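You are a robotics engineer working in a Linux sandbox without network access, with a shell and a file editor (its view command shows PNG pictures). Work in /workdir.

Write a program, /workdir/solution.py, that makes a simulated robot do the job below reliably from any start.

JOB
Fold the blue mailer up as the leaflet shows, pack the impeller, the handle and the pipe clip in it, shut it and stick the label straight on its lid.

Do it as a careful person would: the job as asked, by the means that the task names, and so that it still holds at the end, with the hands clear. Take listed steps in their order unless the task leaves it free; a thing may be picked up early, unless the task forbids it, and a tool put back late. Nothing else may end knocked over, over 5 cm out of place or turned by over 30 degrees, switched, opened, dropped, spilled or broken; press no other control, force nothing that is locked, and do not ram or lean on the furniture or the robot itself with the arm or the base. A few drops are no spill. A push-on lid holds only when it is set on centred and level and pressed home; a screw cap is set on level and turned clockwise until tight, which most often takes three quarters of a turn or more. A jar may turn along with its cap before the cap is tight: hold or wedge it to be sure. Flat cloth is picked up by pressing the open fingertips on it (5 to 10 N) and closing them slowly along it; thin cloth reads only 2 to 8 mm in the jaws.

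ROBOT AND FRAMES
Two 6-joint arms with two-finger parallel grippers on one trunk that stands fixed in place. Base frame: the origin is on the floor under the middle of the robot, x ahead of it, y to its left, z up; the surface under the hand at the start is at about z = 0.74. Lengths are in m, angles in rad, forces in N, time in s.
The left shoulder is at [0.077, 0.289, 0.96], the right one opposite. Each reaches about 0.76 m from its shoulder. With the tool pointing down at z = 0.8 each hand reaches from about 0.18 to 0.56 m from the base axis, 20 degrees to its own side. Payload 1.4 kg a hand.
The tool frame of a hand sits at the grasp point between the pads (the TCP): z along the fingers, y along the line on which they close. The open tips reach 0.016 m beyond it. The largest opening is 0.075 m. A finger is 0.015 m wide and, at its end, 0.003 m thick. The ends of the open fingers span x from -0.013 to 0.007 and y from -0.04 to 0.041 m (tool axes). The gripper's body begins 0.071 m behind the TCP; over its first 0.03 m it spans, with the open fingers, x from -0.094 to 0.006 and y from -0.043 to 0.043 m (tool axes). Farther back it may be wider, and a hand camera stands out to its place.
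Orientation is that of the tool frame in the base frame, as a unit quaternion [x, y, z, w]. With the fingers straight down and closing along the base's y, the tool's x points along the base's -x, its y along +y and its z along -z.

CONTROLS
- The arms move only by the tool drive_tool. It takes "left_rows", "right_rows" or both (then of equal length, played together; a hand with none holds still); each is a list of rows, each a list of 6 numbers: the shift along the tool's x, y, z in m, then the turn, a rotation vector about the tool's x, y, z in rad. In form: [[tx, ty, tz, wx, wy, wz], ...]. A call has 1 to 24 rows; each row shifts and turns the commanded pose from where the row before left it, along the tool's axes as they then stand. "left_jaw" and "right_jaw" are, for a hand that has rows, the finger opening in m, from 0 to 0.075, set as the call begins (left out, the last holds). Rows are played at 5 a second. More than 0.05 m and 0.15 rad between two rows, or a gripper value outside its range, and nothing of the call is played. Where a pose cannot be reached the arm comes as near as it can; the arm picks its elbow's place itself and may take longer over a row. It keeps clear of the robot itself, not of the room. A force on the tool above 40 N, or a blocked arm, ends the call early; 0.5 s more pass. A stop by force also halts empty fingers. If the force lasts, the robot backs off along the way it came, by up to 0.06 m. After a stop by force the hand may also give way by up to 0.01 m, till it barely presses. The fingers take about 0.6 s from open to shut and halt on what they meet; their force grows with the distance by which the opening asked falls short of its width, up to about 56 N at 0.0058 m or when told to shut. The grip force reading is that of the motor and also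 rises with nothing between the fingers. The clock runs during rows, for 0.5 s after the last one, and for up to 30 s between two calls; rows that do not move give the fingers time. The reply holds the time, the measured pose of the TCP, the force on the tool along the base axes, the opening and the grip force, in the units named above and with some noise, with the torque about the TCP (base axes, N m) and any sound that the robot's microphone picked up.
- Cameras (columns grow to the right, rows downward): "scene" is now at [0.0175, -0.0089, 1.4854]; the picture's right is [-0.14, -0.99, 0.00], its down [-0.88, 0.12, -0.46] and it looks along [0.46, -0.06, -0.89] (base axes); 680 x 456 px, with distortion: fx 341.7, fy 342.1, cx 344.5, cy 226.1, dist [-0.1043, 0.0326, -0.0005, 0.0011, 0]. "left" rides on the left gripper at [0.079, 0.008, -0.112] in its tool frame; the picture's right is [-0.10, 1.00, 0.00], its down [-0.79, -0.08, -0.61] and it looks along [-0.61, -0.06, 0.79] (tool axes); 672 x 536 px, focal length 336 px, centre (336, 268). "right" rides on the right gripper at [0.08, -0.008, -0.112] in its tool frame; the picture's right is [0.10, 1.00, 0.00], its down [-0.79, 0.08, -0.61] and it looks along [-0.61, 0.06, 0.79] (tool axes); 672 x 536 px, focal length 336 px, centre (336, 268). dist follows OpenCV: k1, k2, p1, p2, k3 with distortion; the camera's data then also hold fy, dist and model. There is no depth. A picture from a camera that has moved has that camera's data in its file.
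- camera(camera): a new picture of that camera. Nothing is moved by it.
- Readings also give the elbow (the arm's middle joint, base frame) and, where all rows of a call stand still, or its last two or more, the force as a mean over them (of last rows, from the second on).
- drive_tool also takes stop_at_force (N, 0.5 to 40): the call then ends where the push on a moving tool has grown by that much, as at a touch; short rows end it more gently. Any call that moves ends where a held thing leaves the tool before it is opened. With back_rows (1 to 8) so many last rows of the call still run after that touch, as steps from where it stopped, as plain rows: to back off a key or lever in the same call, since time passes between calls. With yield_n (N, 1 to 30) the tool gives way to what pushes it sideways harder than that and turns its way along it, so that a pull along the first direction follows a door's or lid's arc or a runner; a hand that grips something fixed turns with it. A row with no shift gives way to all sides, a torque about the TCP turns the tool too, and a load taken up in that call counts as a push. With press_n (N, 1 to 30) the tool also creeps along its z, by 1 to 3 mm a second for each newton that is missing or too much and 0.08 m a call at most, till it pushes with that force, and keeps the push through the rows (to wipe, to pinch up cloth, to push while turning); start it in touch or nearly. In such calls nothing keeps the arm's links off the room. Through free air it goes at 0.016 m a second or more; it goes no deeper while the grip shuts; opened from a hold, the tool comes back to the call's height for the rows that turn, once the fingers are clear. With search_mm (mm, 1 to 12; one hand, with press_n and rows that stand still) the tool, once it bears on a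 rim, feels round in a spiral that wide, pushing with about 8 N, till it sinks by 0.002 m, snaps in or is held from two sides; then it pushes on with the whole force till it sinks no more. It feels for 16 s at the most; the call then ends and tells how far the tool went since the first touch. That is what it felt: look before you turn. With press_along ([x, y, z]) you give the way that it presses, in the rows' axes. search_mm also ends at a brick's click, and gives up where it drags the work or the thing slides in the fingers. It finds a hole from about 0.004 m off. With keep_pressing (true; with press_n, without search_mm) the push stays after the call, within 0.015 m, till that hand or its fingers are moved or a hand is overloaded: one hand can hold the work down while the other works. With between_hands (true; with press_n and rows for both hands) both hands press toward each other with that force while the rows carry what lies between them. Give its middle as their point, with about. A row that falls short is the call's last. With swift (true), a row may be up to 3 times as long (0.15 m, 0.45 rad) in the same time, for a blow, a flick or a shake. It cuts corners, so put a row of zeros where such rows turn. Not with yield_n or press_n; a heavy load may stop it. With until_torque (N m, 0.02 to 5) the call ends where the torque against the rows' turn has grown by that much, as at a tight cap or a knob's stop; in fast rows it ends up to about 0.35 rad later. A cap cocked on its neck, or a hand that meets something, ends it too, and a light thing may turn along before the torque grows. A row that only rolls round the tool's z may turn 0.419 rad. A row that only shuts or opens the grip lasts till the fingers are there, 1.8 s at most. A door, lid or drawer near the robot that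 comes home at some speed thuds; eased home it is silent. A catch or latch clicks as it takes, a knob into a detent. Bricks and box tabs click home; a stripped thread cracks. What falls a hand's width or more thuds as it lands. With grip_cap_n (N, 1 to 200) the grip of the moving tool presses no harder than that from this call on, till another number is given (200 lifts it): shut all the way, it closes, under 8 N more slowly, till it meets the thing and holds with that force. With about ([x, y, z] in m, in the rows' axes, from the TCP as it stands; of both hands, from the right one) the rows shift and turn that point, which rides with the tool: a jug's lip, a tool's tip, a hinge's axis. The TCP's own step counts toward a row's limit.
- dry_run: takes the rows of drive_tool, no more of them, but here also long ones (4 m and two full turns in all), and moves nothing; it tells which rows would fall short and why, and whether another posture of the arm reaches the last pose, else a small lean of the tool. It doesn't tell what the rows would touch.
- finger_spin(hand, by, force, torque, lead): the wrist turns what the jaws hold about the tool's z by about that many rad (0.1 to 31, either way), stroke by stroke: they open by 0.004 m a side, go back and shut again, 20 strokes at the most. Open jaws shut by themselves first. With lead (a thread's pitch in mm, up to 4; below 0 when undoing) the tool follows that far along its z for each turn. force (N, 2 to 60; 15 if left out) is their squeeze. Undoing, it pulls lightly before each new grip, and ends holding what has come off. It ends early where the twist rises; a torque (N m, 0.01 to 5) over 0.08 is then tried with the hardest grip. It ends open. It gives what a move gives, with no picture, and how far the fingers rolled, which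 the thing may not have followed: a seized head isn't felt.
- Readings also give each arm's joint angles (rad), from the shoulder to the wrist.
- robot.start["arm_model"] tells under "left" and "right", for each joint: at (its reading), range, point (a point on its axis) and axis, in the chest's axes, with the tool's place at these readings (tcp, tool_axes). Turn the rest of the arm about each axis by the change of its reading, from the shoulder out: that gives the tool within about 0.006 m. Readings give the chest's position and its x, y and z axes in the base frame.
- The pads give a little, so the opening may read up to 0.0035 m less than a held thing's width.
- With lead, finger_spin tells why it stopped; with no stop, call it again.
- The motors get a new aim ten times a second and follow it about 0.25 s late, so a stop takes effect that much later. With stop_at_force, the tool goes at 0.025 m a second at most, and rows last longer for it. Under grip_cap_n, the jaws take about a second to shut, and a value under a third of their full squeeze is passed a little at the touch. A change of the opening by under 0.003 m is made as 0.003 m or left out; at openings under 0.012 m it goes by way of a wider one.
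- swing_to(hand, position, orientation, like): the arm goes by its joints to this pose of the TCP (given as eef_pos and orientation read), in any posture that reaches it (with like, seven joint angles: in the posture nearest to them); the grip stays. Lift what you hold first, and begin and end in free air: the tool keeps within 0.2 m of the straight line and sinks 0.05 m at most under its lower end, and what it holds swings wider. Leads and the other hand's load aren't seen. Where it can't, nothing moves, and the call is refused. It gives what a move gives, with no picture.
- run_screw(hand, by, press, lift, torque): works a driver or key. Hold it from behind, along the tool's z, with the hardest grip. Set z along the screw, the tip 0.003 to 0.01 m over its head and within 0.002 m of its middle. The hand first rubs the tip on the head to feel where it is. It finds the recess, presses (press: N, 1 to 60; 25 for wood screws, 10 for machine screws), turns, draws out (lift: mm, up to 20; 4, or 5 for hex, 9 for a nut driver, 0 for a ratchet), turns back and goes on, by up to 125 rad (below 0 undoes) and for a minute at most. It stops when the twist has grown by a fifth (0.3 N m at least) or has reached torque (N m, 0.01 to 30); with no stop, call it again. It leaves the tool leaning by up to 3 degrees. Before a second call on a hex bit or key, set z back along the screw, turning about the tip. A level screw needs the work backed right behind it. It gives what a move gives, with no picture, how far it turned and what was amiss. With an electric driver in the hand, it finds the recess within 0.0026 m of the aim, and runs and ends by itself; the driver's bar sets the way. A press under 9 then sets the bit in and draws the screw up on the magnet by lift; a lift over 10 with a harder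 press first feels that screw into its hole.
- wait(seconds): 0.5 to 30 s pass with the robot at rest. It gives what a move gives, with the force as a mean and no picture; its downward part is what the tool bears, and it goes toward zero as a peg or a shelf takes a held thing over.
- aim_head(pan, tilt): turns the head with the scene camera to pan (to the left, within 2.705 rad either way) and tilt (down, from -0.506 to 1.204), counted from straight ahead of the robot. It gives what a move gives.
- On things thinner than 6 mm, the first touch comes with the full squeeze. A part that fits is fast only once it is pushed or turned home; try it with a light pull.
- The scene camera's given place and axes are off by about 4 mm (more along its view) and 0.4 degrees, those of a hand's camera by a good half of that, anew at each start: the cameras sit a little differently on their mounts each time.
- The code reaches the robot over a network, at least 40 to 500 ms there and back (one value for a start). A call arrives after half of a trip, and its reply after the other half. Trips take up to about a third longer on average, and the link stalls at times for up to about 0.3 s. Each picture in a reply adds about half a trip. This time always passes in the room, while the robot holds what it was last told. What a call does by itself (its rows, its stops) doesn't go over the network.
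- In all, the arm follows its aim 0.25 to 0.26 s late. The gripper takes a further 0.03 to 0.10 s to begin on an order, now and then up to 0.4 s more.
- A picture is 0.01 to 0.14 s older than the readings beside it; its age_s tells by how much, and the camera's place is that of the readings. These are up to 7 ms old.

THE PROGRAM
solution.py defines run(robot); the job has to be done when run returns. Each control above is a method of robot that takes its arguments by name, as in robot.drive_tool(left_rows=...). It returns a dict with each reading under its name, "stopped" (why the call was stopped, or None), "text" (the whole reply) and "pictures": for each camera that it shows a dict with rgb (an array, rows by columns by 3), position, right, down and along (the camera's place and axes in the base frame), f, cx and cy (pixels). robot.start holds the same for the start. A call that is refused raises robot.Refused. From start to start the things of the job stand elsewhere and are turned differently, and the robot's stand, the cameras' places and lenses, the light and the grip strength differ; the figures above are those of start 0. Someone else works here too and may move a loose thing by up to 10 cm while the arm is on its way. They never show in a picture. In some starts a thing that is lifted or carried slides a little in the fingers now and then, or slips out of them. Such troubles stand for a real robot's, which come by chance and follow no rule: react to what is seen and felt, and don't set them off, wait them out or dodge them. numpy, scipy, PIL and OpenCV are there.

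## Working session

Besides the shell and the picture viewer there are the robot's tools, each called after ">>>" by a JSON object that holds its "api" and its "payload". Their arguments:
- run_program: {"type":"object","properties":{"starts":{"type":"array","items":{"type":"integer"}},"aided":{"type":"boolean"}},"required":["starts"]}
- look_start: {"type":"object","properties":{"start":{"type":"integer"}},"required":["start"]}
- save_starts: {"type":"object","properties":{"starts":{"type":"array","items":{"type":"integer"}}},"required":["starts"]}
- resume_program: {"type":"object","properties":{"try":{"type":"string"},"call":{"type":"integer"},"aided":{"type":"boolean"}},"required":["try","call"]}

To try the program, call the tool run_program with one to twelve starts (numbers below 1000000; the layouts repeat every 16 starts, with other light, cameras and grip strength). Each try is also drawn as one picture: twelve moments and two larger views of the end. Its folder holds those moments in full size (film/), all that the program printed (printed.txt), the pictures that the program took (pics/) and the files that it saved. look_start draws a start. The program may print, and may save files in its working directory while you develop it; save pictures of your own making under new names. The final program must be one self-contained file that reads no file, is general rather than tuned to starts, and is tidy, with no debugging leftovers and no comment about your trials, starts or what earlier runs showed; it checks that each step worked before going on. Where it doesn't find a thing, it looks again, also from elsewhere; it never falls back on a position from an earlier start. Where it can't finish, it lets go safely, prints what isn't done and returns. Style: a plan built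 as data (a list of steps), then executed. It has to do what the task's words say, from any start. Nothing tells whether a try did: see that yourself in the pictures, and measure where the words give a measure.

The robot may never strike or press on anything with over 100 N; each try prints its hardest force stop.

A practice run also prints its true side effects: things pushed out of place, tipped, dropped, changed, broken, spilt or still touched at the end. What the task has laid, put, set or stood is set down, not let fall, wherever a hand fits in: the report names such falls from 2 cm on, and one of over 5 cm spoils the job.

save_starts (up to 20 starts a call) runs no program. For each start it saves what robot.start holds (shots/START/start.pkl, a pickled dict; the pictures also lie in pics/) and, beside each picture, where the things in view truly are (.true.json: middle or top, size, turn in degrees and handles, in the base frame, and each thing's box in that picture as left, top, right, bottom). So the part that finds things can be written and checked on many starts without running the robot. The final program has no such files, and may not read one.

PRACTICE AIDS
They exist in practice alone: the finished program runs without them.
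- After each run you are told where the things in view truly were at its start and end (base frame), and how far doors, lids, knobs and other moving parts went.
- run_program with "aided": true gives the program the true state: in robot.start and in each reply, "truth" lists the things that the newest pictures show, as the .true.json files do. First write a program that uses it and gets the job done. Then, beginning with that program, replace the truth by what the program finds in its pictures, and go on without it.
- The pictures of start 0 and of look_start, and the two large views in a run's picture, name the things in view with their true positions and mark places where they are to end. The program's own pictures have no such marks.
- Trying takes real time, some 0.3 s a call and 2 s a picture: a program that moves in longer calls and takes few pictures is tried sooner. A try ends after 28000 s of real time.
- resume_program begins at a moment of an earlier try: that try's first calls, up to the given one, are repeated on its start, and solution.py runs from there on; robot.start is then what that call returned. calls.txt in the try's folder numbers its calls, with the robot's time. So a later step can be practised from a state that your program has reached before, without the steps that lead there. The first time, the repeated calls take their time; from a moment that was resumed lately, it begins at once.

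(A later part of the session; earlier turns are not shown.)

```bash
cd /workdir/src; cat a_geom.py b_arm.py c_model.py
```

```text
"""Fold the blue mailer, pack the three parts, shut it and stick the label on its lid."""
import cv2
import numpy as np
from scipy.ndimage import map_coordinates
from scipy.spatial.transform import Rotation

DEG = np.pi / 180
MM = 0.001
TABLE = 0.74
HANDS = ("left", "right")
SIGN = {"left": 1, "right": -1}
OTHER = {"left": "right", "right": "left"}


class Trouble(Exception):
    """A step did not go as it should."""


# ---------------------------------------------------------------- poses

def turn(vector):
    return cv2.Rodrigues(np.array(vector, float))[0]


def turn_of(matrix):
    return Rotation.from_matrix(matrix[:3, :3]).as_rotvec()


def about(axis, degrees):
    return turn(np.eye(3)["xyz".index(axis)] * degrees * DEG)


def pose(place=(0, 0, 0), axes=np.eye(3)):
    out = np.eye(4)
    out[:3, :3], out[:3, 3] = axes, place
    return out


def inverse(m):
    return pose(-m[:3, :3].T @ m[:3, 3], m[:3, :3].T)


def carry(m, points):
    return points @ m[:3, :3].T + m[:3, 3]


def pivot(point, vector):
    return pose(point, turn(vector)) @ pose(-point)


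def aim(hand, heading=0, lean=0, side=0):
    """Tool axes, mirrored for the left hand. At zero the fingers point down and close along y.

    heading turns the hand inward, lean points the fingers along the heading, side points them
    across it (inward at heading 0). Degrees."""
    s = -SIGN[hand]
    return about("z", s * heading) @ about("x", s * side) @ about("y", -lean) @ np.diag([-1.0, 1, -1])


def between(a, b, step, swing):
    """Poses from a (left out) to b, at most step metres and swing radians apart."""
    shift, spin = b[:3, 3] - a[:3, 3], turn_of(a[:3, :3].T @ b[:3, :3])
    n = int(max(1, np.ceil(np.linalg.norm(shift) / step), np.ceil(np.linalg.norm(spin) / swing)))
    return [pose(a[:3, 3] + shift * k / n, a[:3, :3] @ turn(spin * k / n)) for k in range(1, n + 1)]


def sin(degrees):
    return np.sin(degrees * DEG)


def cos(degrees):
    return np.cos(degrees * DEG)


# ---------------------------------------------------------------- arms

JOINTS = [0, 1, 3, 4, 5, 6]
CHEST = np.array([0, 0, 0.96])
TIP = pose((0.002, 0, 0.016))
STIFFNESS = np.array([80, 80, 80, 10, 10, 10.0])
LAG_UP = np.array([5.7, 15, 12, 8, 9.5, 11.5]) * 1e-3
LAG_DOWN = np.array([-5.7, -21, -14, -13, -10.5, -10.5]) * 1e-3
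MOST_GIVE = 0.135
LEVER = np.array([0.35, 0.4, 0.4, 0.24, 0.18, 0.05])


class Arm:
    """Kinematics of one arm, and the commands that make up for its soft, rubbing joints."""

    def __init__(self, hand, start):
        model = start["arm_model"][hand]
        self.hand = hand
        self.home = np.array(model["at"])[JOINTS]
        self.limits = np.array(model["range"])[JOINTS]
        self.points = np.array(model["point"])[JOINTS] + CHEST
        self.axes = np.array(model["axis"])[JOINTS]
        self.axes /= np.linalg.norm(self.axes, axis=1)[:, None]
        u, _, v = np.linalg.svd(np.array(model["tool_axes"]).T)
        self.tool = pose(np.array(model["tcp"]) + CHEST, u @ v)
        self.offset = np.zeros(6)
        self.lag_up, self.lag_down = LAG_UP.copy(), LAG_DOWN.copy()
        self.read(start)
        self.resync()

    def resync(self):
        self.sent, self.wanted = self.q.copy(), self.q.copy()
        self.way, self.load = np.zeros(6), np.zeros(6)

    def chain(self, q):
        """The TCP's pose, and a point and the axis of each joint."""
        m, points, axes = np.eye(4), [], []
        for point, axis, angle in zip(self.points, self.axes, q - self.home):
            points.append(carry(m, point))
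            axes.append(m[:3, :3] @ axis)
            m = m @ pivot(point, axis * angle)
        return m @ self.tool, np.array(points), np.array(axes)

    def jacobian(self, q, at=np.eye(4)):
        m, points, axes = self.chain(q)
        m = m @ at
        return m, np.vstack([np.cross(axes, m[:3, 3] - points).T, axes.T])

    def read(self, reply):
        q = np.array(reply[self.hand + "_joint angles"])[JOINTS]
        m, jac = self.jacobian(q)
        miss = reply[self.hand + "_eef_pos"] - m[:3, 3]
        self.q = q + jac[:3].T @ np.linalg.solve(jac[:3] @ jac[:3].T + 0.03 * np.eye(3), miss)
        self.force = np.array(reply[self.hand + "_force"])
        self.jaw = reply[self.hand + "_gripper_width"]

    @property
    def tip(self):
        """Where the fingertips truly are."""
        return self.chain(self.q + self.offset)[0] @ TIP

    @property
    def goal(self):
        """Where the fingertips were last meant to be."""
        return self.chain(self.wanted + self.offset)[0] @ TIP

    def solve(self, target, q):
        """Joint readings near q that put the fingertips at target, or None."""
        weight = np.array([1, 1, 1, 0.2, 0.2, 0.2])
        for _ in range(40):
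            m, jac = self.jacobian(q + self.offset, TIP)
            miss = weight * np.r_[target[:3, 3] - m[:3, 3], turn_of(target[:3, :3] @ m[:3, :3].T)]
            if np.linalg.norm(miss) < 3e-5:
                return q
            jac = weight[:, None] * jac
            step = np.linalg.solve(jac.T @ jac + 1e-5 * np.eye(6), jac.T @ miss)
            q = np.clip(q + step * min(1, 0.4 / np.abs(step).max()), *(self.limits + [0.03, -0.03]).T)
        return None

    def commands(self, path, forces):
        """Joint commands that follow the path while the fingertips push with the given forces."""
        q, way, out = self.wanted, self.way, []
        for target, force in zip(path, forces):
            before, q = q, self.solve(target, q)
            if q is None:
                raise Trouble(f"the {self.hand} hand can't reach {np.round(target[:3, 3], 3)}")
            way = np.where(np.abs(q - before) > 4e-4, np.sign(q - before), way)
            lag = (self.lag_up * (1 + way) + self.lag_down * (1 - way)) / 2
            jac = self.jacobian(q, TIP)[1][:3]
            load = jac.T @ force / STIFFNESS
            load /= max(1, np.linalg.norm(jac @ load) / MOST_GIVE)
            out.append(np.clip(q + lag + load, *(self.limits + [0.02, -0.02]).T))
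        self.wanted, self.way, self.load = q, way, load
        return out

    def learn(self, before):
        """Note how far each joint trailed, and turn back those that ran too far."""
        lag, miss = self.sent - self.load - self.q, self.wanted - self.q
        slid = (miss * self.way > 0) | ((self.q - before) * self.way > 0.0015)
        up = np.clip(lag, LAG_UP - 0.012, LAG_UP + 0.015)
        down = np.clip(lag, LAG_DOWN - 0.015, LAG_DOWN + 0.012)
        self.lag_up = np.where(slid & (self.way > 0), up, self.lag_up)
        self.lag_down = np.where(slid & (self.way < 0), down, self.lag_down)
        self.way = np.where(np.abs(miss) * LEVER > 0.0004, np.sign(miss), self.way)

    def step(self, a, b):
        m = inverse(self.chain(a)[0]) @ self.chain(b)[0]
        return np.r_[m[:3, 3], turn_of(m)]

    def hulls(self):
        """Corner points of the convex parts of the hand and the arm."""
        m, points, _ = self.chain(self.q + self.offset)
        parts = [[(x, s * (self.jaw / 2 + y), z) for z, xs, ys in FINGER for x in xs for y in ys] for s in (1, -1)]
        half = max(0.046, self.jaw / 2 + 0.026)
        parts.append([(x, y, z) for x in (-0.094, 0.01) for y in (-half, half) for z in (-0.1, -0.053)])
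        parts = [carry(m, np.array(part)) for part in parts]
        ball = np.array([(x, y, z) for x in (-1, 1) for y in (-1, 1) for z in (-1, 1)]) * 0.033
        ends = [carry(m, np.array([-0.044, 0, -0.1])), *points[:0:-1]]
        parts += [np.vstack([a + ball, b + ball]) for a, b in zip(ends, ends[1:])]
        lens = carry(m, np.array([0.085, 0, -0.12]))
        return parts, np.vstack([lens + 0.7 * ball, ends[0] + 0.5 * ball])


FINGER = ((0.017, (-0.004, 0.008), (0, 0.004)), (-0.055, (-0.094, 0.009), (0, 0.025)))


# ---------------------------------------------------------------- the mailer

CARD = 3 * MM


def die_line():
    """Each panel of the flat blank: parent, a point and the axis of its crease, outline.

    Millimetres; x runs from the front wall to the lid, y to the left. The outline begins with the
    crease to the parent."""
    panels = {
        "base": (None, None, None, [(-56.5, -88.4), (56.5, -88.4), (56.5, 88.4), (-56.5, 88.4)]),
        "front": ("base", (-56.5, 0), (0, 1), [(-56.5, -85), (-56.5, 85), (-124, 85), (-124, -85)]),
        "back": ("base", (56.5, 0), (0, -1), [(56.5, 85), (56.5, -85), (124.5, -85), (124.5, 85)]),
        "lid": ("back", (124.5, 0), (0, -1), [(124.5, 77.5), (124.5, -77.5), (234.3, -77.5), (234.3, 77.5)]),
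        "tuck": ("lid", (234.3, 0), (0, -1), [(234.3, 72.6), (234.3, -72.6), (276, -72.6), (290, -66.7),
                                              (295.8, -52.6), (295.8, 52.6), (290, 66.7), (276, 72.6)]),
    }
    ear = [(60, 85), (121, 85), (121, 111), (106, 137), (60, 137)]
    sided = {
        "outer": ("base", [(-58, 88.4), (58, 88.4), (58, 156.5), (-58, 156.5)]),
        "top": ("{} outer", [(-54, 156.5), (54, 156.5), (54, 163.2), (-54, 163.2)]),
        "inner": ("{} top", [(-53.7, 163.2), (53.7, 163.2), (51, 228.5), (-51, 228.5)]),
        "front ear": ("front", [(-x, y) for x, y in ear]),
        "back ear": ("back", ear),
        "wing": ("lid", [(126, 77.5), (226.6, 77.5), (207, 135.7), (172, 135.7), (153, 122), (137, 102)]),
    }
    for side, s in SIGN.items():
        for name, (parent, outline) in sided.items():
            panels[f"{side} {name}"] = (parent.format(side), (0, s * outline[0][1]), (s, 0),
                                        [(x, s * y) for x, y in outline])
    return panels


class Panel:
    def __init__(self, name, parent, point, axis, outline):
        self.name, self.parent = name, parent
        if parent:
            self.point, self.axis = np.r_[point, 0] * MM, np.r_[axis, 0.0]
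        self.corners = np.c_[outline, np.zeros(len(outline))] * MM
        sides = np.roll(self.corners, -1, 0) - self.corners
        self.normals = np.cross(sides, (0, 0, 1)) / np.linalg.norm(sides, axis=1)[:, None]
        self.normals *= np.sign((self.corners[0] - self.corners.mean(0)) @ self.normals[0])
        self.reach = (self.normals * self.corners).sum(1)
        rim = []
        for k, (corner, side) in enumerate(zip(self.corners, sides)):
            n = max(1, int(np.linalg.norm(side) / 0.004))
            rim += [(*(corner + side * (i + 0.5) / n), *self.normals[k]) for i in range(n)]
        self.rim = np.array(rim)


PANELS = {name: Panel(name, *data) for name, data in die_line().items()}
CREASES = list(PANELS)[1:]


def rim_points():
    """Points along all outlines: place, outward normal, panel, whether the card is cut there."""
    rim = np.vstack([p.rim for p in PANELS.values()])
    owner = np.concatenate([np.full(len(p.rim), k) for k, p in enumerate(PANELS.values())])
    beyond = rim[:, :3] + rim[:, 3:] * 0.5 * MM
    cut = ~np.any([(beyond @ p.normals.T < p.reach).all(1) for p in PANELS.values()], 0)
    keep = ~((rim[:, 0] < -0.12) & (np.abs(rim[:, 1]) < 0.013))
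    keep &= ~((np.abs(rim[:, 1]) > 0.228) & (np.abs(np.abs(rim[:, 0]) - 0.029) < 0.012))
    return rim[keep, :3], rim[keep, 3:], owner[keep], cut[keep]


def hangs_on(name, crease):
    return name is not None and (name == crease or hangs_on(PANELS[name].parent, crease))


RIM, RIM_OUT, RIM_PANEL, RIM_CUT = rim_points()
RIM_MOVED = np.array([[hangs_on(name, crease) for crease in CREASES] for name in PANELS])[RIM_PANEL]


def panel_poses(frame, angles):
    poses = {"base": frame @ pose((0, 0, CARD / 2))}
    for name, angle in zip(CREASES, angles):
        panel = PANELS[name]
        poses[name] = poses[panel.parent] @ pivot(panel.point, panel.axis * angle)
    return poses


def first_hit(poses, eye, points):
    """Where the rays from the eye through the points first meet the card (1 is at the point)."""
    nearest = np.full(len(points), np.inf)
    for name, m in poses.items():
        panel, origin, rays = PANELS[name], (eye - m[:3, 3]) @ m[:3, :3], (points - eye) @ m[:3, :3]
        t = (np.copysign(CARD / 2, origin[2]) - origin[2]) / (rays[:, 2] + 1e-12)
        inside = ((origin + t[:, None] * rays) @ panel.normals.T < panel.reach).all(1) & (t > 0)
        nearest = np.where(inside, np.minimum(nearest, t), nearest)
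    return nearest
```

```bash
cd /workdir/src; cat d_track.py e_rig.py
```

```text
# ---------------------------------------------------------------- seeing

class View:
    """A picture with its lens, its colours evened out, and the camera's pose."""

    def __init__(self, name, picture):
        self.name = name
        self.focus = np.array([picture["f"], picture.get("fy", picture["f"])])
        self.centre = np.array([picture["cx"], picture["cy"]])
        self.dist = np.array(picture.get("dist", np.zeros(5)))
        axes = np.c_[picture["right"], picture["down"], picture["along"]]
        self.told = pose(picture["position"], Rotation.from_matrix(axes).as_matrix())
        self.pose = self.told
        rgb = cv2.GaussianBlur(np.asarray(picture["rgb"]).astype(np.float32), (0, 0), 0.6)
        spread = (rgb.max(2) - rgb.min(2)) / (rgb.max(2) + 1)
        grey = rgb[(spread < 0.3) & (rgb.mean(2) > 70)]
        white = np.median(grey / grey.mean(1)[:, None], 0) if len(grey) > 2000 else np.ones(3)
        self.rgb = rgb / white.astype(np.float32)
        self.blue = self.rgb[..., 2] - self.rgb[..., 0]
        self.tint = self.blue / (self.rgb[..., 2] + self.rgb[..., 0] + 20)
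        self.hidden = np.zeros(self.blue.shape, np.uint8)

    @property
    def eye(self):
        return self.pose[:3, 3]

    def depth(self, points):
        return (points - self.eye) @ self.pose[:3, 2]

    def project(self, points):
        local = (points - self.eye) @ self.pose[:3, :3]
        x, y = (local[:, :2] / np.maximum(local[:, 2:], 0.005)).T
        k1, k2, p1, p2, k3 = self.dist
        r = np.minimum(x * x + y * y, 2.0)
        gain = 1 + k1 * r + k2 * r * r + k3 * r ** 3
        flat = np.c_[x * gain + 2 * p1 * x * y + p2 * (r + 2 * x * x),
                     y * gain + p1 * (r + 2 * y * y) + 2 * p2 * x * y]
        return flat * self.focus + self.centre

    def hide(self, hulls):
        """Mark what the robot's own parts cover."""
        self.hidden[:] = 0
        for corners in hulls:
            corners = corners[self.depth(corners) > 0.015]
            if len(corners) > 2:
                outline = cv2.convexHull(np.clip(self.project(corners), -9000, 9000).astype(np.int32))
                cv2.fillConvexPoly(self.hidden, outline, 1)
        self.hidden = cv2.dilate(self.hidden, np.ones((7, 7), np.uint8))

    def sample(self, image, pixels, outside=0.0, order=1):
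        return map_coordinates(image, [pixels[..., 1], pixels[..., 0]], order=order, cval=outside)

    def covered(self, pixels):
        return self.sample(self.hidden, pixels, 1, 0) > 0

    def blue_ends(self, pixels, normals, radius):
        """How far along each normal the blue ends, the nearest such place within radius, or nan."""
        steps = np.arange(-np.ceil(radius.max()) - 3, np.ceil(radius.max()) + 3.1, 0.5)
        line = pixels[:, None] + normals[:, None] * steps[None, :, None]
        blue, tint, covered = self.sample(self.blue, line), self.sample(self.tint, line), self.covered(line)
        n = len(steps)

        def at(values, k):
            return values[:, 6 + k:n - 6 + k]

        inside = (at(blue, -3) + at(blue, -5)) / 2
        good = (at(tint, -4) > 0.22) & (at(tint, -6) > 0.22) & ~at(covered, -4) & ~at(covered, 4)
        good &= np.minimum(at(tint, 2), at(tint, 4)) < 0.55 * at(tint, -5)
        good &= np.minimum(at(blue, 2), at(blue, 4)) < 0.5 * inside
        slope = [at(blue, k - 1) - at(blue, k + 1) for k in (-1, 0, 1)]
        good &= (slope[1] >= slope[0]) & (slope[1] > slope[2]) & (slope[1] > 0.17 * inside)
        found = steps[6:-6] + 0.25 * (slope[0] - slope[2]) / np.minimum(slope[0] - 2 * slope[1] + slope[2], -1e-3)
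        found = np.where(good & (np.abs(steps[6:-6]) <= radius[:, None]), found, np.inf)
        best = found[np.arange(len(found)), np.abs(found).argmin(1)]
        return np.where(np.isfinite(best), best, np.nan)


PLACE = np.arange(3)
ANGLE = {name: 3 + k for k, name in enumerate(CREASES)}
OFFSET = {hand: 3 + len(CREASES) + 6 * k + np.arange(6) for k, hand in enumerate(HANDS)}
MOUNT = {name: 15 + len(CREASES) + 6 * k + np.arange(6) for k, name in enumerate(HANDS + ("scene",))}
PLAY = np.array([6, 5, 7, 6, 4, 4]) * 1e-3


class Tracker:
    """A Kalman filter over the mailer's place and creases and the errors of arms and cameras.

    It fits the outlines of the panels to the edges of the blue in a picture."""

    def __init__(self, arms):
        self.arms = arms
        sigma = np.full(MOUNT["scene"][-1] + 1, 0.3 * DEG)
        for hand in HANDS:
            sigma[OFFSET[hand]] = 0.02, 0.025, 0.025, 0.025, 0.035, 0.04
            sigma[MOUNT[hand]] = [0.002] * 3 + [0.25 * DEG] * 3
        sigma[MOUNT["scene"]] = [0.003, 0.003, 0.005] + [0.35 * DEG] * 3
        self.x, self.cov = np.zeros(len(sigma)), np.diag(sigma ** 2)
        self.seen_at = {hand: (arms[hand].q, arms[hand].load) for hand in HANDS}

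    @property
    def frame(self):
        return pose((*self.x[:2], TABLE), turn((0, 0, self.x[2])))

    @property
    def poses(self):
        return panel_poses(self.frame, self.x[3:3 + len(CREASES)])

    def posed(self, name, degrees):
        """The pose that a panel would have with its crease at this angle."""
        angles = self.x[3:3 + len(CREASES)].copy()
        angles[CREASES.index(name)] = degrees * DEG
        return panel_poses(self.frame, angles)[name]

    def angle(self, name):
        return self.x[ANGLE[name]] / DEG

    def doubt(self, name):
        return np.sqrt(self.cov[ANGLE[name], ANGLE[name]]) / DEG

    def loosen(self, index, sigma):
        self.cov[index, index] += np.square(sigma)

    def expect(self, name, degrees, within):
        k = ANGLE[name]
        self.cov[k, :] = self.cov[:, k] = 0
        self.x[k], self.cov[k, k] = degrees * DEG, (within * DEG) ** 2

    def shaken(self, mm, degrees):
        self.loosen(PLACE, (mm * MM, mm * MM, degrees * DEG))

    def place_camera(self, view):
        """Put the view where the camera truly is; returns the axes and points of the arm's joints."""
        mount = self.x[MOUNT[view.name]]
        view.pose = view.told @ pose(mount[:3], turn(mount[3:]))
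        for hand, arm in self.arms.items():
            arm.offset = self.x[OFFSET[hand]]
        if view.name in HANDS:
            arm = self.arms[view.name]
            true, points, axes = arm.chain(arm.q + arm.offset)
            view.pose = true @ inverse(arm.chain(arm.q)[0]) @ view.pose
            return axes, points

    def prepare(self, view):
        if view.name in HANDS:
            arm, (q, load) = self.arms[view.name], self.seen_at[view.name]
            self.loosen(OFFSET[view.name], PLAY * min(1.3, 0.15 + np.linalg.norm(arm.q - q) / 0.5))
            self.loosen(OFFSET[view.name], np.minimum(0.012, 0.25 * np.abs(arm.load - load)))
            self.seen_at[view.name] = arm.q, arm.load
        self.place_camera(view)
        hulls = []
        for hand, arm in self.arms.items():
            parts, camera = arm.hulls()
            hulls += parts[:3] if hand == view.name else parts + [camera]
        view.hide(hulls)

    def outline(self, view, wanted=slice(None)):
        """The rim points that should show as edges: index, place, pixel, normal, pixels per metre."""
        poses = self.poses
        index = np.arange(len(RIM))[wanted]
        m = np.array(list(poses.values()))[RIM_PANEL[index]]
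        points = np.einsum("nij,nj->ni", m[:, :3, :3], RIM[index]) + m[:, :3, 3]
        out, face = np.einsum("nij,nj->ni", m[:, :3, :3], RIM_OUT[index]), m[:, :3, 2]
        sight = view.eye - points
        far = np.linalg.norm(sight, axis=1)
        sight /= far[:, None]
        facing = (face * sight).sum(1)
        points = points + face * np.sign(facing)[:, None] * CARD / 2
        across = np.cross(np.cross(out, face), sight)
        across *= (np.sign((across * out).sum(1)) / (np.linalg.norm(across, axis=1) + 1e-9))[:, None]
        pixels = view.project(points)
        along = view.project(points + np.cross(out, face) * MM) - pixels
        normals = along[:, ::-1] * (1, -1) / (np.linalg.norm(along, axis=1)[:, None] + 1e-9)
        scale = ((view.project(points + across * MM) - pixels) * normals).sum(1) / MM
        normals *= np.sign(scale)[:, None]
        scale = np.abs(scale)
        gap = across * (3 / (scale + 1e-9))[:, None]
        ok = (view.depth(points) > 0.03) & (np.abs(facing) > 0.12) & ~view.covered(pixels)
        ok &= np.abs(first_hit(poses, view.eye, points - gap) - 1) * far < 0.001 + 5 / (scale * np.abs(facing) + 1e-9)
        behind = first_hit(poses, view.eye, points + gap)
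        ok &= np.isinf(behind) | (RIM_CUT[index] & ((out * sight).sum(1) * CARD * scale > 1.2) & (behind > 1))
        return index[ok], points[ok], pixels[ok], normals[ok], (across * scale[:, None])[ok]

    def slopes(self, view, index, points, gain):
        """How each edge moves in the picture with each unknown."""
        moment = np.cross(points, gain)

        def turning(axes, pivots):
            return moment @ axes.T + gain @ np.cross(pivots, axes).T

        poses, jac = self.poses, np.zeros((len(index), len(self.x)))
        jac[:, :2] = gain[:, :2]
        jac[:, 2:3] = turning(np.array([[0, 0, 1.0]]), self.frame[:3, 3])
        axes = np.array([poses[n][:3, :3] @ PANELS[n].axis for n in CREASES])
        pivots = np.array([carry(poses[n], PANELS[n].point) for n in CREASES])
        jac[:, 3:3 + len(CREASES)] = turning(axes, pivots) * RIM_MOVED[index]
        if view.name in HANDS:
            jac[:, OFFSET[view.name]] = -turning(*self.place_camera(view))
        jac[:, MOUNT[view.name]] = -np.c_[gain @ view.pose[:3, :3], turning(view.pose[:3, :3].T, view.eye)]
        return jac

    def fit(self, view, wanted=slice(None), rounds=9):
        """Update from one picture. Returns, for the rim points in view, their index and whether they match."""
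        start, prior = self.x.copy(), np.linalg.inv(self.cov)
        information = prior
        for k in range(rounds):
            self.place_camera(view)
            index, points, pixels, normals, gain = self.outline(view, wanted)
            if len(index) < 8:
                return index, np.zeros(len(index), bool)
            jac, scale = self.slopes(view, index, points, gain), np.linalg.norm(gain, axis=1)
            noise = np.hypot(0.5, scale * np.where(RIM_CUT[index], 0.5, 1.2) * MM)
            spread = np.sqrt(((jac @ self.cov) * jac).sum(1)) * 0.6 ** k
            miss = view.blue_ends(pixels, normals, np.clip(3 * spread, 1.5 + 2 * noise, 45))
            ok = np.isfinite(miss)
            step, loose = np.zeros(len(start)), np.hypot(noise, 0.6 * spread)[ok]
            for _ in range(4):
                weight = 0.25 / noise[ok] ** 2 / (1 + ((miss[ok] - jac[ok] @ step) / loose) ** 2) ** 2
                weight *= (noise[ok] / loose) ** 1
                information = prior + jac[ok].T @ (weight[:, None] * jac[ok])
                step = np.linalg.solve(information, jac[ok].T @ (weight * miss[ok]) + prior @ (start - self.x))
            self.x = self.x + step
        self.cov = np.linalg.inv(information)
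        self.place_camera(view)
        return index, np.abs(np.nan_to_num(miss, nan=99)) < 0.7 + 1.5 * noise

    def find(self, view, name, low, high):
        """Search a crease's angle between two bounds; returns how many points of its outline show."""
        moved = RIM_MOVED[:, CREASES.index(name)]
        before, scores = self.angle(name), {}
        self.fit(view, ~moved, 6)
        for degrees in np.arange(low, high + 1, 1.5):
            self.x[ANGLE[name]] = degrees * DEG
            index, _, pixels, normals, gain = self.outline(view, moved)
            if len(index):
                radius = 1.5 + 2.5 * MM * np.linalg.norm(gain, axis=1)
                near = np.nan_to_num(1 - (view.blue_ends(pixels, normals, radius) / radius) ** 2)
                scores[degrees] = (near - 0.25).sum()
        if not scores or max(scores.values()) < 3:
            self.expect(name, before, (high - low) / 4)
            return 0
        self.expect(name, max(scores, key=scores.get), 3)
        index, match = self.fit(view)
        return int(match[moved[index]].sum())


# ---------------------------------------------------------------- the robot

class Rig:
    """The robot's controls in terms of true fingertip poses, and what is known of the scene."""

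    def __init__(self, robot):
        self.robot = robot
        self.arms = {hand: Arm(hand, robot.start) for hand in HANDS}
        self.mailer = Tracker(self.arms)

    def call(self, control, **arguments):
        reply = getattr(self.robot, control)(**arguments)
        if "left_joint angles" in reply:
            for arm in self.arms.values():
                arm.read(reply)
        return reply

    def wait(self, seconds):
        self.call("wait", seconds=float(seconds))

    def picture(self, camera):
        view = View(camera, self.call("camera", camera=camera)["pictures"][camera])
        self.mailer.prepare(view)
        return view

    def look(self, camera):
        return self.mailer.fit(self.picture(camera))

    def measure(self, name, likely, low, high, *cameras):
        """A crease's angle in degrees, from the first of the cameras that sees its panel well."""
        self.mailer.expect(name, likely, 10)
        for camera in cameras:
            if self.mailer.find(self.picture(camera), name, low, high) >= 8 and self.mailer.doubt(name) < 2:
                return self.mailer.angle(name)
        return None

    def spot(self, hand, x, y, z, *attitude):
        """A pose in the mailer's frame, with y counted toward the hand's own side."""
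        return self.at(x, SIGN[hand] * y, z, aim(hand, *attitude))

    def at(self, x, y, z, axes):
        """A pose given in the mailer's frame, in millimetres."""
        return self.mailer.frame @ pose(np.array([x, y, z]) * MM, axes)

    def along(self, x, y, z):
        return self.mailer.frame[:3, :3] @ np.array([x, y, z], float)

    def where(self, hand):
        """The fingertips in the mailer's frame, in millimetres."""
        return carry(inverse(self.mailer.frame), self.arms[hand].tip[:3, 3]) / MM

    def play(self, commands, rest, options):
        """Send joint commands to the arms as rows, followed by rest rows that stand still."""
        rows = {hand: [] for hand in commands}
        for k in range(max(map(len, commands.values())) + rest):
            ends = {hand: (self.arms[hand].sent, qs[min(k, len(qs) - 1)]) for hand, qs in commands.items()}
            steps = [self.arms[hand].step(*ends[hand]) for hand in ends]
            n = 1 + int(max(max(np.linalg.norm(s[:3]) / 0.045, np.linalg.norm(s[3:]) / 0.135) for s in steps))
            for hand, (a, b) in ends.items():
                qs = np.linspace(a, b, n + 1)
                rows[hand] += [self.arms[hand].step(*pair).tolist() for pair in zip(qs, qs[1:])]
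                self.arms[hand].sent = b
        for k in range(0, len(rows[hand]), 24):
            reply = self.call("drive_tool", **{hand + "_rows": rows[hand][k:k + 24] for hand in rows}, **options)
            if reply["stopped"] or "out of reach" in reply["text"]:
                for hand in rows:
                    self.arms[hand].resync()
                raise Trouble(f"the move was cut short: {reply['stopped'] or 'out of reach'}")

    def move(self, hand, targets, force=(0, 0, 0), step=25, swing=6, jaw=None, settle=0, rest=2, **options):
        """Take the fingertips through the targets, step mm and swing degrees a row.

        force is the push of the fingertips (one, or one for each target); settle is how often a
        remaining miss is corrected."""
        arm = self.arms[hand]
        targets = targets if isinstance(targets, list) else [targets]
        path, forces = [arm.goal], []
        for target, push in zip(targets, np.broadcast_to(force, (len(targets), 3))):
            piece = between(path[-1], target, step * MM, swing * DEG)
            path += piece
            forces += [push] * len(piece)
        if jaw is not None:
            options[hand + "_jaw"] = jaw * MM
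        before = arm.q
        self.play({hand: arm.commands(path[1:], forces)}, rest, options)
        for _ in range(settle):
            if np.linalg.norm((arm.tip - path[-1])[:3, 3]) < 0.9 * MM:
                break
            arm.learn(before)
            before = arm.q
            self.play({hand: arm.commands(path[-1:], forces[-1:])}, 1, {})
```

```bash
cd /workdir/src; cat f_fold.py x/com.py x/x4.py z_dev.py mk.py
```

```text
# ---------------------------------------------------------------- folding

UP = np.array([0, 0, 1.0])
ELASTIC, KEPT = 13, 0.63
YIELD = {"front": 0.14, "back": 0.14, "lid": 0.13, "tuck": 0.12}


def settles(top):
    """The angle that a crease keeps after it was held at top degrees."""
    return max(0, KEPT * (top - ELASTIC))


def raised(target, mm):
    return pose(UP * mm * MM) @ target


def park(rig, hand):
    rig.move(hand, pose((0.28, SIGN[hand] * 0.36, 0.97), aim(hand)), step=40, swing=8)


def hold(rig, hand, x, y, attitude, jaw=0, force=24, sighted=True):
    """Press the card to the table."""
    def place(z):
        return rig.spot(hand, x, y, z, *attitude)

    rig.move(hand, [place(130), place(45)], jaw=jaw)
    if sighted:
        rig.look(hand)
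    rig.move(hand, place(10), settle=1)
    rig.move(hand, place(3), step=3, force=-4 * UP)
    rig.move(hand, place(3), force=-force * UP)
    rig.mailer.shaken(1.5, 0.5)
    rig.show("hold", hand)


def let_go(rig, hand, rise=100):
    here = rig.arms[hand].goal
    rig.move(hand, here, force=-4 * UP)
    rig.move(hand, raised(here, 12), step=4)
    rig.move(hand, raised(here, rise))
    rig.mailer.shaken(2, 0.7)


class Arc:
    """The way of a fingertip round a crease: x, y on the flat blank, off mm outside the card."""

    def __init__(self, rig, hand, name, x, y, off, attitude):
        self.rig, self.hand, self.name, self.attitude = rig, hand, name, attitude
        self.local = np.array([x, y, -off]) * MM
        panel = PANELS[name]
        self.out = np.cross(UP, panel.axis)
        self.radius = (self.local - panel.point) @ self.out
        self.bias = np.zeros(3)

    def place(self, degrees, beyond=0):
        point = carry(self.rig.mailer.posed(self.name, degrees), self.local + self.out * beyond * MM)
        return pose(point + self.bias, self.rig.mailer.frame[:3, :3] @ aim(self.hand, *self.attitude(degrees)))

    def push(self, degrees, inward=0):
        axes = self.rig.mailer.posed(self.name, degrees)[:3, :3]
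        torque = YIELD.get(self.name, 0.02) * np.clip(degrees / ELASTIC, 0, 1)
        return axes @ (UP * torque / self.radius - self.out * inward)

    def polar(self):
        """How far the fingertip is beyond its place (mm), and the crease's angle that it stands for."""
        tip = carry(inverse(self.rig.mailer.posed(self.name, 0)), self.rig.arms[self.hand].tip[:3, 3] - self.bias)
        tip -= PANELS[self.name].point
        angle = (np.arctan2(tip[2], tip @ self.out) - np.arctan2(self.local[2], self.radius)) / DEG
        return (np.hypot(tip[2], tip @ self.out) - np.hypot(self.local[2], self.radius)) / MM, (angle + 90) % 360 - 90

    def follow(self, start, top, inward=0, stride=22):
        """Push the panel round to top degrees, making up for the arm's give on the way."""
        shift, aimed, now = np.zeros(3), start, start
        for _ in range(int((top - start) / stride) + 7):
            angles = np.linspace(aimed, min(top, now + np.clip(0.6 * (top - now), 5, stride)), 5)[1:]
            aimed = angles[-1]
            self.rig.move(self.hand, [pose(shift) @ self.place(a) for a in angles], step=6,
                          force=[self.push(a, inward) for a in angles])
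            miss = (self.place(aimed) - self.rig.arms[self.hand].tip)[:3, 3]
            if inward:
                radial = self.rig.mailer.posed(self.name, aimed)[:3, :3] @ self.out
                miss -= radial * (miss @ radial)
            shift = np.clip(shift + 0.7 * miss, -0.025, 0.025)
            beyond, now = self.polar()
            self.rig.mailer.expect(self.name, now, 8)
            if VERBOSE: self.rig.call('camera',camera=self.hand); self.rig.show(f"   arc {aimed:.0f} now {now:.0f} b{beyond:.0f}", self.hand)
            if now > top - 1.5 or beyond < -12:
                break
        self.rig.show(f"  arc {aimed:.0f} now {now:.0f} b{beyond:.0f} shift{shift*1e3}", self.hand)
        return now

    def back_to(self, start, end):
        angles = np.linspace(start, end, 2 + int(abs(start - end) / 8))[1:]
        self.rig.mailer.expect(self.name, max(end, settles(start)), 8)
        self.rig.move(self.hand, [self.place(a) for a in angles], step=10)


VERBOSE = 1


def prise(rig, hand, name, x, y, attitude, scoop, push, top=40):
    """Lift a flat flap by pressing on its edge, so that it stays a little off the table.

    It ends with the fingertip before the gap, in the attitude for going under the flap."""
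    arc = Arc(rig, hand, name, x, y, 0, lambda degrees: attitude)
    under = Arc(rig, hand, name, x, y, 0, lambda degrees: scoop)
    for attempt in range(4):
        rig.move(hand, [raised(arc.place(0, 10), 70), raised(arc.place(0, 10), 20)], jaw=0, settle=1)
        rig.look(hand)
        rig.move(hand, raised(arc.place(0, 7), 5), settle=2)
        rig.move(hand, raised(arc.place(0, 7), -1), step=2, force=-2 * UP)
        ramp = np.linspace(0.15, 1, 7)
        rig.move(hand, [raised(arc.place(0, 7 - 9 * k), -1) for k in ramp],
                 force=[arc.push(0, push * k) - 2 * UP for k in ramp])
        arc.bias = (rig.arms[hand].tip - arc.place(0))[:3, 3] + UP * 1.5 * MM
        rig.show("edge", hand)
        reached = arc.follow(0, top, push, 12)
        arc.bias = np.zeros(3)
        rig.wait(2)
        rig.move(hand, [arc.place(reached - 3, 16), raised(under.place(0, 12), 25)], step=7, settle=1)
        rig.mailer.shaken(2, 1)
        kept = rig.measure(name, settles(reached - 4), -2, 45, hand, "scene")
        if kept is not None and kept > 8:
            return
    raise Trouble(f"the {name} flap doesn't come off the table")


def set_crease(rig, arc, start, goal, spare, *cameras):
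    """Overbend a crease, a little more each time, until it rests at goal degrees or up to spare less."""
    top = (goal - 2) / KEPT + ELASTIC
    for _ in range(5):
        reached = arc.follow(start, top)
        rig.wait(6)
        start = settles(reached) - 24
        arc.back_to(reached, start)
        rig.mailer.shaken(2, 1)
        kept = rig.measure(arc.name, settles(reached), start, 110, *cameras)
        if kept is None:
            raise Trouble(f"the {arc.name} can't be seen")
        if kept > goal - spare:
            return
        top = min(172, reached + (goal - kept) / KEPT)
        start = min(start, kept - 8)
    raise Trouble(f"the {arc.name} springs back to {kept:.0f} degrees")


def lift_lid(rig, hand):
    """Get a finger behind the back wall, by way of the lid's wing."""
    s, wing = SIGN[hand], hand + " wing"
    prise(rig, hand, wing, 192, s * 135.7, (0, 18, 0), (0, 20, 55), 7)
    let_go(rig, OTHER[hand], 40)
    hold(rig, OTHER[hand], -30, 10, (90, 12, -38))
    rig.look(hand)
    rig.move(hand, rig.spot(hand, 186, 146, 4, 0, 20, 55), settle=2)
    rig.move(hand, [rig.spot(hand, 186, y, z, 0, 20, 56) for y, z in ((115, 6), (95, 7), (82, 7))], step=5,
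             force=[rig.along(0, -s * f, 0) for f in (0, 1, 2.5)])
    rig.show("root", hand)
    angles = np.array([10, 20, 32, 45])
    rig.move(hand, [rig.spot(hand, 56 + 130 * cos(1.1 * a), 80, 5 + 130 * sin(1.1 * a), 0, 20 - a / 5,
                             min(85, 57 + 1.2 * a)) for a in angles], step=5,
             force=[rig.along(-sin(a) * (0.5 + a / 30), -s * 2.5, cos(a) * (0.5 + a / 30)) for a in angles])
    rig.show("up", hand)
    rig.wait(3)
    rig.move(hand, [rig.spot(hand, 165, 86, 60, 0, 15, 84), rig.spot(hand, 165, 90, 36, 0, 15, 75)], step=6)
    rig.mailer.shaken(3, 1.5)
    rig.mailer.expect(wing, 24, 6)
    rig.mailer.expect("lid", 0, 2)
    kept = rig.measure("back", 20, 0, 40, "scene", hand)
    if kept is None or kept < 10:
        raise Trouble("the lid doesn't come off the table")
    rig.look(hand)
    rig.move(hand, rig.spot(hand, 155, 58, 32, 0, 12, 74), step=5)
    rig.move(hand, [rig.spot(hand, 140, 58, 52, 0, 10, 80), rig.spot(hand, 108, 58, 46, 0, 10, 78)], step=6,
             force=[rig.along(-0.5, 0, 1), rig.along(-1.5, 0, 2)])


def raise_back(rig, hand):
    def attitude(a):
        return np.interp(a, [50, 90], [0, 12]), np.interp(a, [30, 70], [10, 0]), np.interp(a, [45, 100, 150], [77, 68, 45])

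    set_crease(rig, Arc(rig, hand, "back", 116.5, SIGN[hand] * 58, 6, attitude), 45, 78, 6, "scene", hand)
    rig.move(hand, rig.spot(hand, 110, 170, 70, 0, 10, 65))
    rig.move(hand, rig.spot(hand, 40, 230, 140, 0, 10, 30))


def lift_front(rig, hand):
    """Rock the blank back by its lid, and let it down with the front wall on a finger."""
    other, back = OTHER[hand], rig.mailer.angle("back")
    lid = Arc(rig, other, "back", 222, SIGN[other] * 30, -5, lambda a: (50, 40, -25))
    rig.move(other, [raised(lid.place(back + 22), 10), lid.place(back + 7)], settle=1)
    rig.move(hand, [rig.spot(hand, -100, 170, 110, 88, 25, -18), rig.spot(hand, -136, 68, 32, 88, 25, -18)],
             step=35, settle=1)
    rig.look(hand)
    rig.move(other, [lid.place(back - a, -a / 4) for a in (0, 10, 20, 28)], step=7)
    rig.call("camera", camera="scene"); rig.show("tipped", other)
    rig.move(hand, rig.spot(hand, -97, 68, 30, 82, 25, -36), step=8, settle=1)
    rig.move(other, [lid.place(back - a) for a in (20, 10, 0, -8, -22)], step=7)
    rig.call("camera", camera="scene"); rig.show("rests", hand)
    rig.mailer.expect("front", 40, 10)
    rig.mailer.shaken(5, 2)
    hold(rig, other, 30, 25, (84, 32, -8), sighted=False)
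    if rig.measure("front", 40, -2, 60, "scene", hand) < 22:
        raise Trouble("the front wall doesn't come off the table")


def raise_front(rig, hand):
    def attitude(a):
        return 85, np.interp(a, [60, 110], [25, 35]), np.interp(a, [45, 110], [-36, -18])

    set_crease(rig, Arc(rig, hand, "front", -110, SIGN[hand] * 68, 6, attitude), 40, 85, 5, "scene", hand)
def init(rig):
    rig.reseed(True)
    for h in HANDS: park(rig,h)
    rig.look('scene')
def both(rig,targets,forces,n,jaw=None):
    rig.play({h:rig.arms[h].commands(targets[h],[np.array(forces[h],float)]*len(targets[h])) for h in targets},2,{})
def slide(rig,x,y,yaw,pts=((0,125),(0,-125))):
    F0=rig.mailer.x[:3].copy(); F1=np.array([x,y,yaw*DEG]); P=dict(zip(HANDS,pts)); R={h:aim(h,75,12,0) for h in HANDS}
    def at(h,t,z=3):
        f=F0+(F1-F0)*t; return pose(carry(pose((*f[:2],TABLE),turn((0,0,f[2]))),np.array([*P[h],z])*MM),R[h])
    for h in HANDS:
        rig.move(h,[at(h,0,120),at(h,0,50)],jaw=0); rig.look(h); rig.move(h,at(h,0,10),settle=1); rig.move(h,at(h,0),step=3,force=(0,0,-8))
    n=int(max(np.linalg.norm((at(h,1)-at(h,0))[:3,3]) for h in HANDS)/0.008)+2
    pull={h:np.r_[3*(at(h,1)-at(h,0))[:2,3]/np.linalg.norm((at(h,1)-at(h,0))[:2,3]),-8] for h in HANDS}
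    start={h:(rig.arms[h].tip-at(h,0))[:3,3]*(1,1,0) for h in HANDS}; rig.show('start',*HANDS)
    both(rig,{h:[pose(start[h])@at(h,t) for t in np.linspace(0,1,n)[1:]] for h in HANDS},pull,n); rig.show('slid',*HANDS)
    shift=dict(start)
    for _ in range(1):
        err={h:((at(h,1)-rig.arms[h].tip)[:3,3]+start[h])*(1,1,0) for h in HANDS}; shift={h:shift[h]+err[h] for h in HANDS}
        both(rig,{h:[pose(shift[h])@at(h,1)] for h in HANDS},pull,1); rig.show(f'slid',*HANDS)
    rig.mailer.x[:3]=F0+0.85*(F1-F0); rig.mailer.shaken(12,3)
    both(rig,{h:[rig.arms[h].tip] for h in HANDS},{h:(0,0,-3) for h in HANDS},1)
    both(rig,{h:[pose((0,0,z))@rig.arms[h].goal for z in(0.005,0.015,0.04,0.07,0.11,0.15)] for h in HANDS},{h:(0,0,0) for h in HANDS},1)
    for h in HANDS: park(rig,h)
    rig.look('scene'); rig.show('placed')
DEV=[(init,),(slide,0.425,0.02,1),(hold,'right',135,10,(60,30,0)),(lift_lid,'left'),(raise_back,'left'),(let_go,'right',60),(lift_front,'left'),(raise_front,'left'),(stop,)]
# ---- dev harness
import pickle, traceback, zlib, base64, time
np.set_printoptions(precision=1, suppress=True, linewidth=200)
TN={'front wall':'front','back wall':'back','lid':'lid','tuck flap':'tuck'}
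for _s in HANDS: TN.update({f'{_s} outer wall':f'{_s} outer',f'{_s} wall top':f'{_s} top',f'{_s} inner wall':f'{_s} inner',f'{_s} front ear':f'{_s} front ear',f'{_s} back ear':f'{_s} back ear',f'{_s} lid wing':f'{_s} wing'})
def short(n): return ''.join(w[0] for w in n.split()) if ' ' in n else n
class DevRig(Rig):
    seed=False
    def __init__(s,robot):
        super().__init__(robot); s.truth={}; s.n=0; s.t=0; s.fresh={}; s.note(robot.start)
    def note(s,r):
        s.t=r.get('t',s.t)
        if r.get('truth'): s.fresh={}
        for t in r.get('truth',[]):
            s.truth[t['name']]=t
            if t['name'][12:] in TN and 'now' in t: s.fresh[TN[t['name'][12:]]]=t['now']
        x=[l for l in r['text'].split('\n') if not l.startswith(('left_','right_','chest','head','t:','taken')) and 'joints allow' not in l]
        if x or r['stopped']: print('  !!',s.n,r['stopped'],str(x)[:250])
    def call(s,control,**a):
        r=super().call(control,**a); s.n+=1; s.note(r)
        if control=='camera': s.pic=r['pictures'][a['camera']]
        return r
    def state(rig): return dict(arms={h:rig.arms[h].__dict__ for h in HANDS},mailer={n:v for n,v in rig.mailer.__dict__.items() if n!='arms'},rig={n:v for n,v in rig.__dict__.items() if n not in('robot','pic','arms','mailer')})
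    def reseed(s,pos=False):
        m=s.truth['blue mailer']; k=s.mailer
        d=np.r_[m['centre'][:2],(m['yaw']+90)*DEG]-k.x[:3]
        if pos or np.abs(d[:2]).max()>0.012 or abs(d[2])>3*DEG: k.x[:3]+=d; k.shaken(4,1.5)
        for n,a in s.fresh.items(): k.expect(n,a,1.5)
    def picture(s,c):
        if s.seed: s.reseed()
        v=super().picture(c); s.view=None
        pickle.dump((c,s.pic,s.state(),s.fresh),open(f'look{s.n:03d}.pkl','wb'))
        return v
    def look(s,c):
        t0=s.arms[c].tip if c in HANDS else None; f0=s.mailer.frame
        i,ok=super().look(c)
        if t0 is not None and (ok.sum()<0.75*len(i) or np.linalg.norm(((inverse(s.mailer.frame)@s.arms[c].tip)-(inverse(f0)@t0))[:3,3])>0.005): print(f'  look{s.n} {c} {ok.sum()}/{len(i)} d',((inverse(s.mailer.frame)@s.arms[c].tip)-(inverse(f0)@t0))[:3,3]*1000)
        return i,ok
    def measure(s,name,likely,*a):
        r=super().measure(name,likely,*a); s.show(f"  measure {name} likely {likely:.0f} -> {'None' if r is None else '%.1f+-%.1f'%(r,s.mailer.doubt(name))} true {s.fresh.get(name,'?')} est({s.mailer.x[0]*1e3:.0f},{s.mailer.x[1]*1e3:.0f},{s.mailer.x[2]/DEG:.0f})"); return r
    def show(s,tag,*hs):
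        o=f'{tag} #{s.n} '
        for h in hs: o+=f"{h[0]}:{s.where(h)} F{np.round(s.arms[h].force@s.mailer.frame[:3,:3]).astype(int)} j{s.arms[h].jaw*1000:.0f} "
        m=s.truth.get('blue mailer')
        if m: o+=f"box({m['centre'][0]*1000:.0f},{m['centre'][1]*1000:.0f},{m['yaw']+90:.0f}{',t%d'%m['tilt'] if m['tilt'] else ''}) "+' '.join(f'{short(n)}={a:.0f}' for n,a in sorted(s.fresh.items()) if abs(a)>1.5)
        print(o)
def restore(st,robot=None):
    rig=DevRig.__new__(DevRig); rig.robot=robot
    rig.arms={h:Arm.__new__(Arm) for h in HANDS}; rig.mailer=Tracker.__new__(Tracker)
    for h in HANDS: rig.arms[h].__dict__.update(st['arms'][h])
    rig.mailer.__dict__.update(st['mailer'],arms=rig.arms); rig.__dict__.update(st['rig'])
    rig.mailer.seen_at={h:v if type(v) is tuple else (v,rig.arms[h].load) for h,v in rig.mailer.seen_at.items()}; return rig
def run(robot):
    k0=0
    if RESUME:
        k0,st=pickle.loads(zlib.decompress(base64.b64decode(RESUME))); rig=restore(st,robot)
    else: rig=DevRig(robot)
    if type(robot).__name__=='Mock': robot.attach(rig)
    try:
        for k,(f,*a) in list(enumerate(DEV))[k0:]:
            print('==',k,f.__name__,*a,f'@{rig.n} t={rig.t}')
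            rig.stage=k; pickle.dump((k,rig.state()),open(f'ck{k}.pkl','wb'))
            if f is stop: break
            f(rig,*a)
    except Exception as e: print('EXC',repr(e),[(f.name,f.lineno) for f in traceback.extract_tb(e.__traceback__)][1:])
def stop(rig): pass
#!/usr/bin/env python3
"mk.py exp.py [run stage]: build a dev solution, optionally resuming at a stage of an earlier run"
import sys,glob,zlib,base64,pickle,os,py_compile
os.chdir('/workdir/src'); s=''.join(open(f).read() for f in sorted(glob.glob('[a-y]_*.py')))+open('z_dev.py').read()+open('x/com.py').read()+open(sys.argv[1]).read()
r='None'
if len(sys.argv)>2:
    d=glob.glob(f'../runs/{int(sys.argv[2]):03d}_*')[0]; b=open(f'{d}/ck{sys.argv[3]}.pkl','rb').read(); r=repr(base64.b64encode(zlib.compress(b)))
    print('resume',os.path.basename(d),pickle.loads(b)[1]['rig']['n'])
open('../solution.py','w').write(s+f'\nRESUME={r}\n'); py_compile.compile('../solution.py',doraise=True)
```

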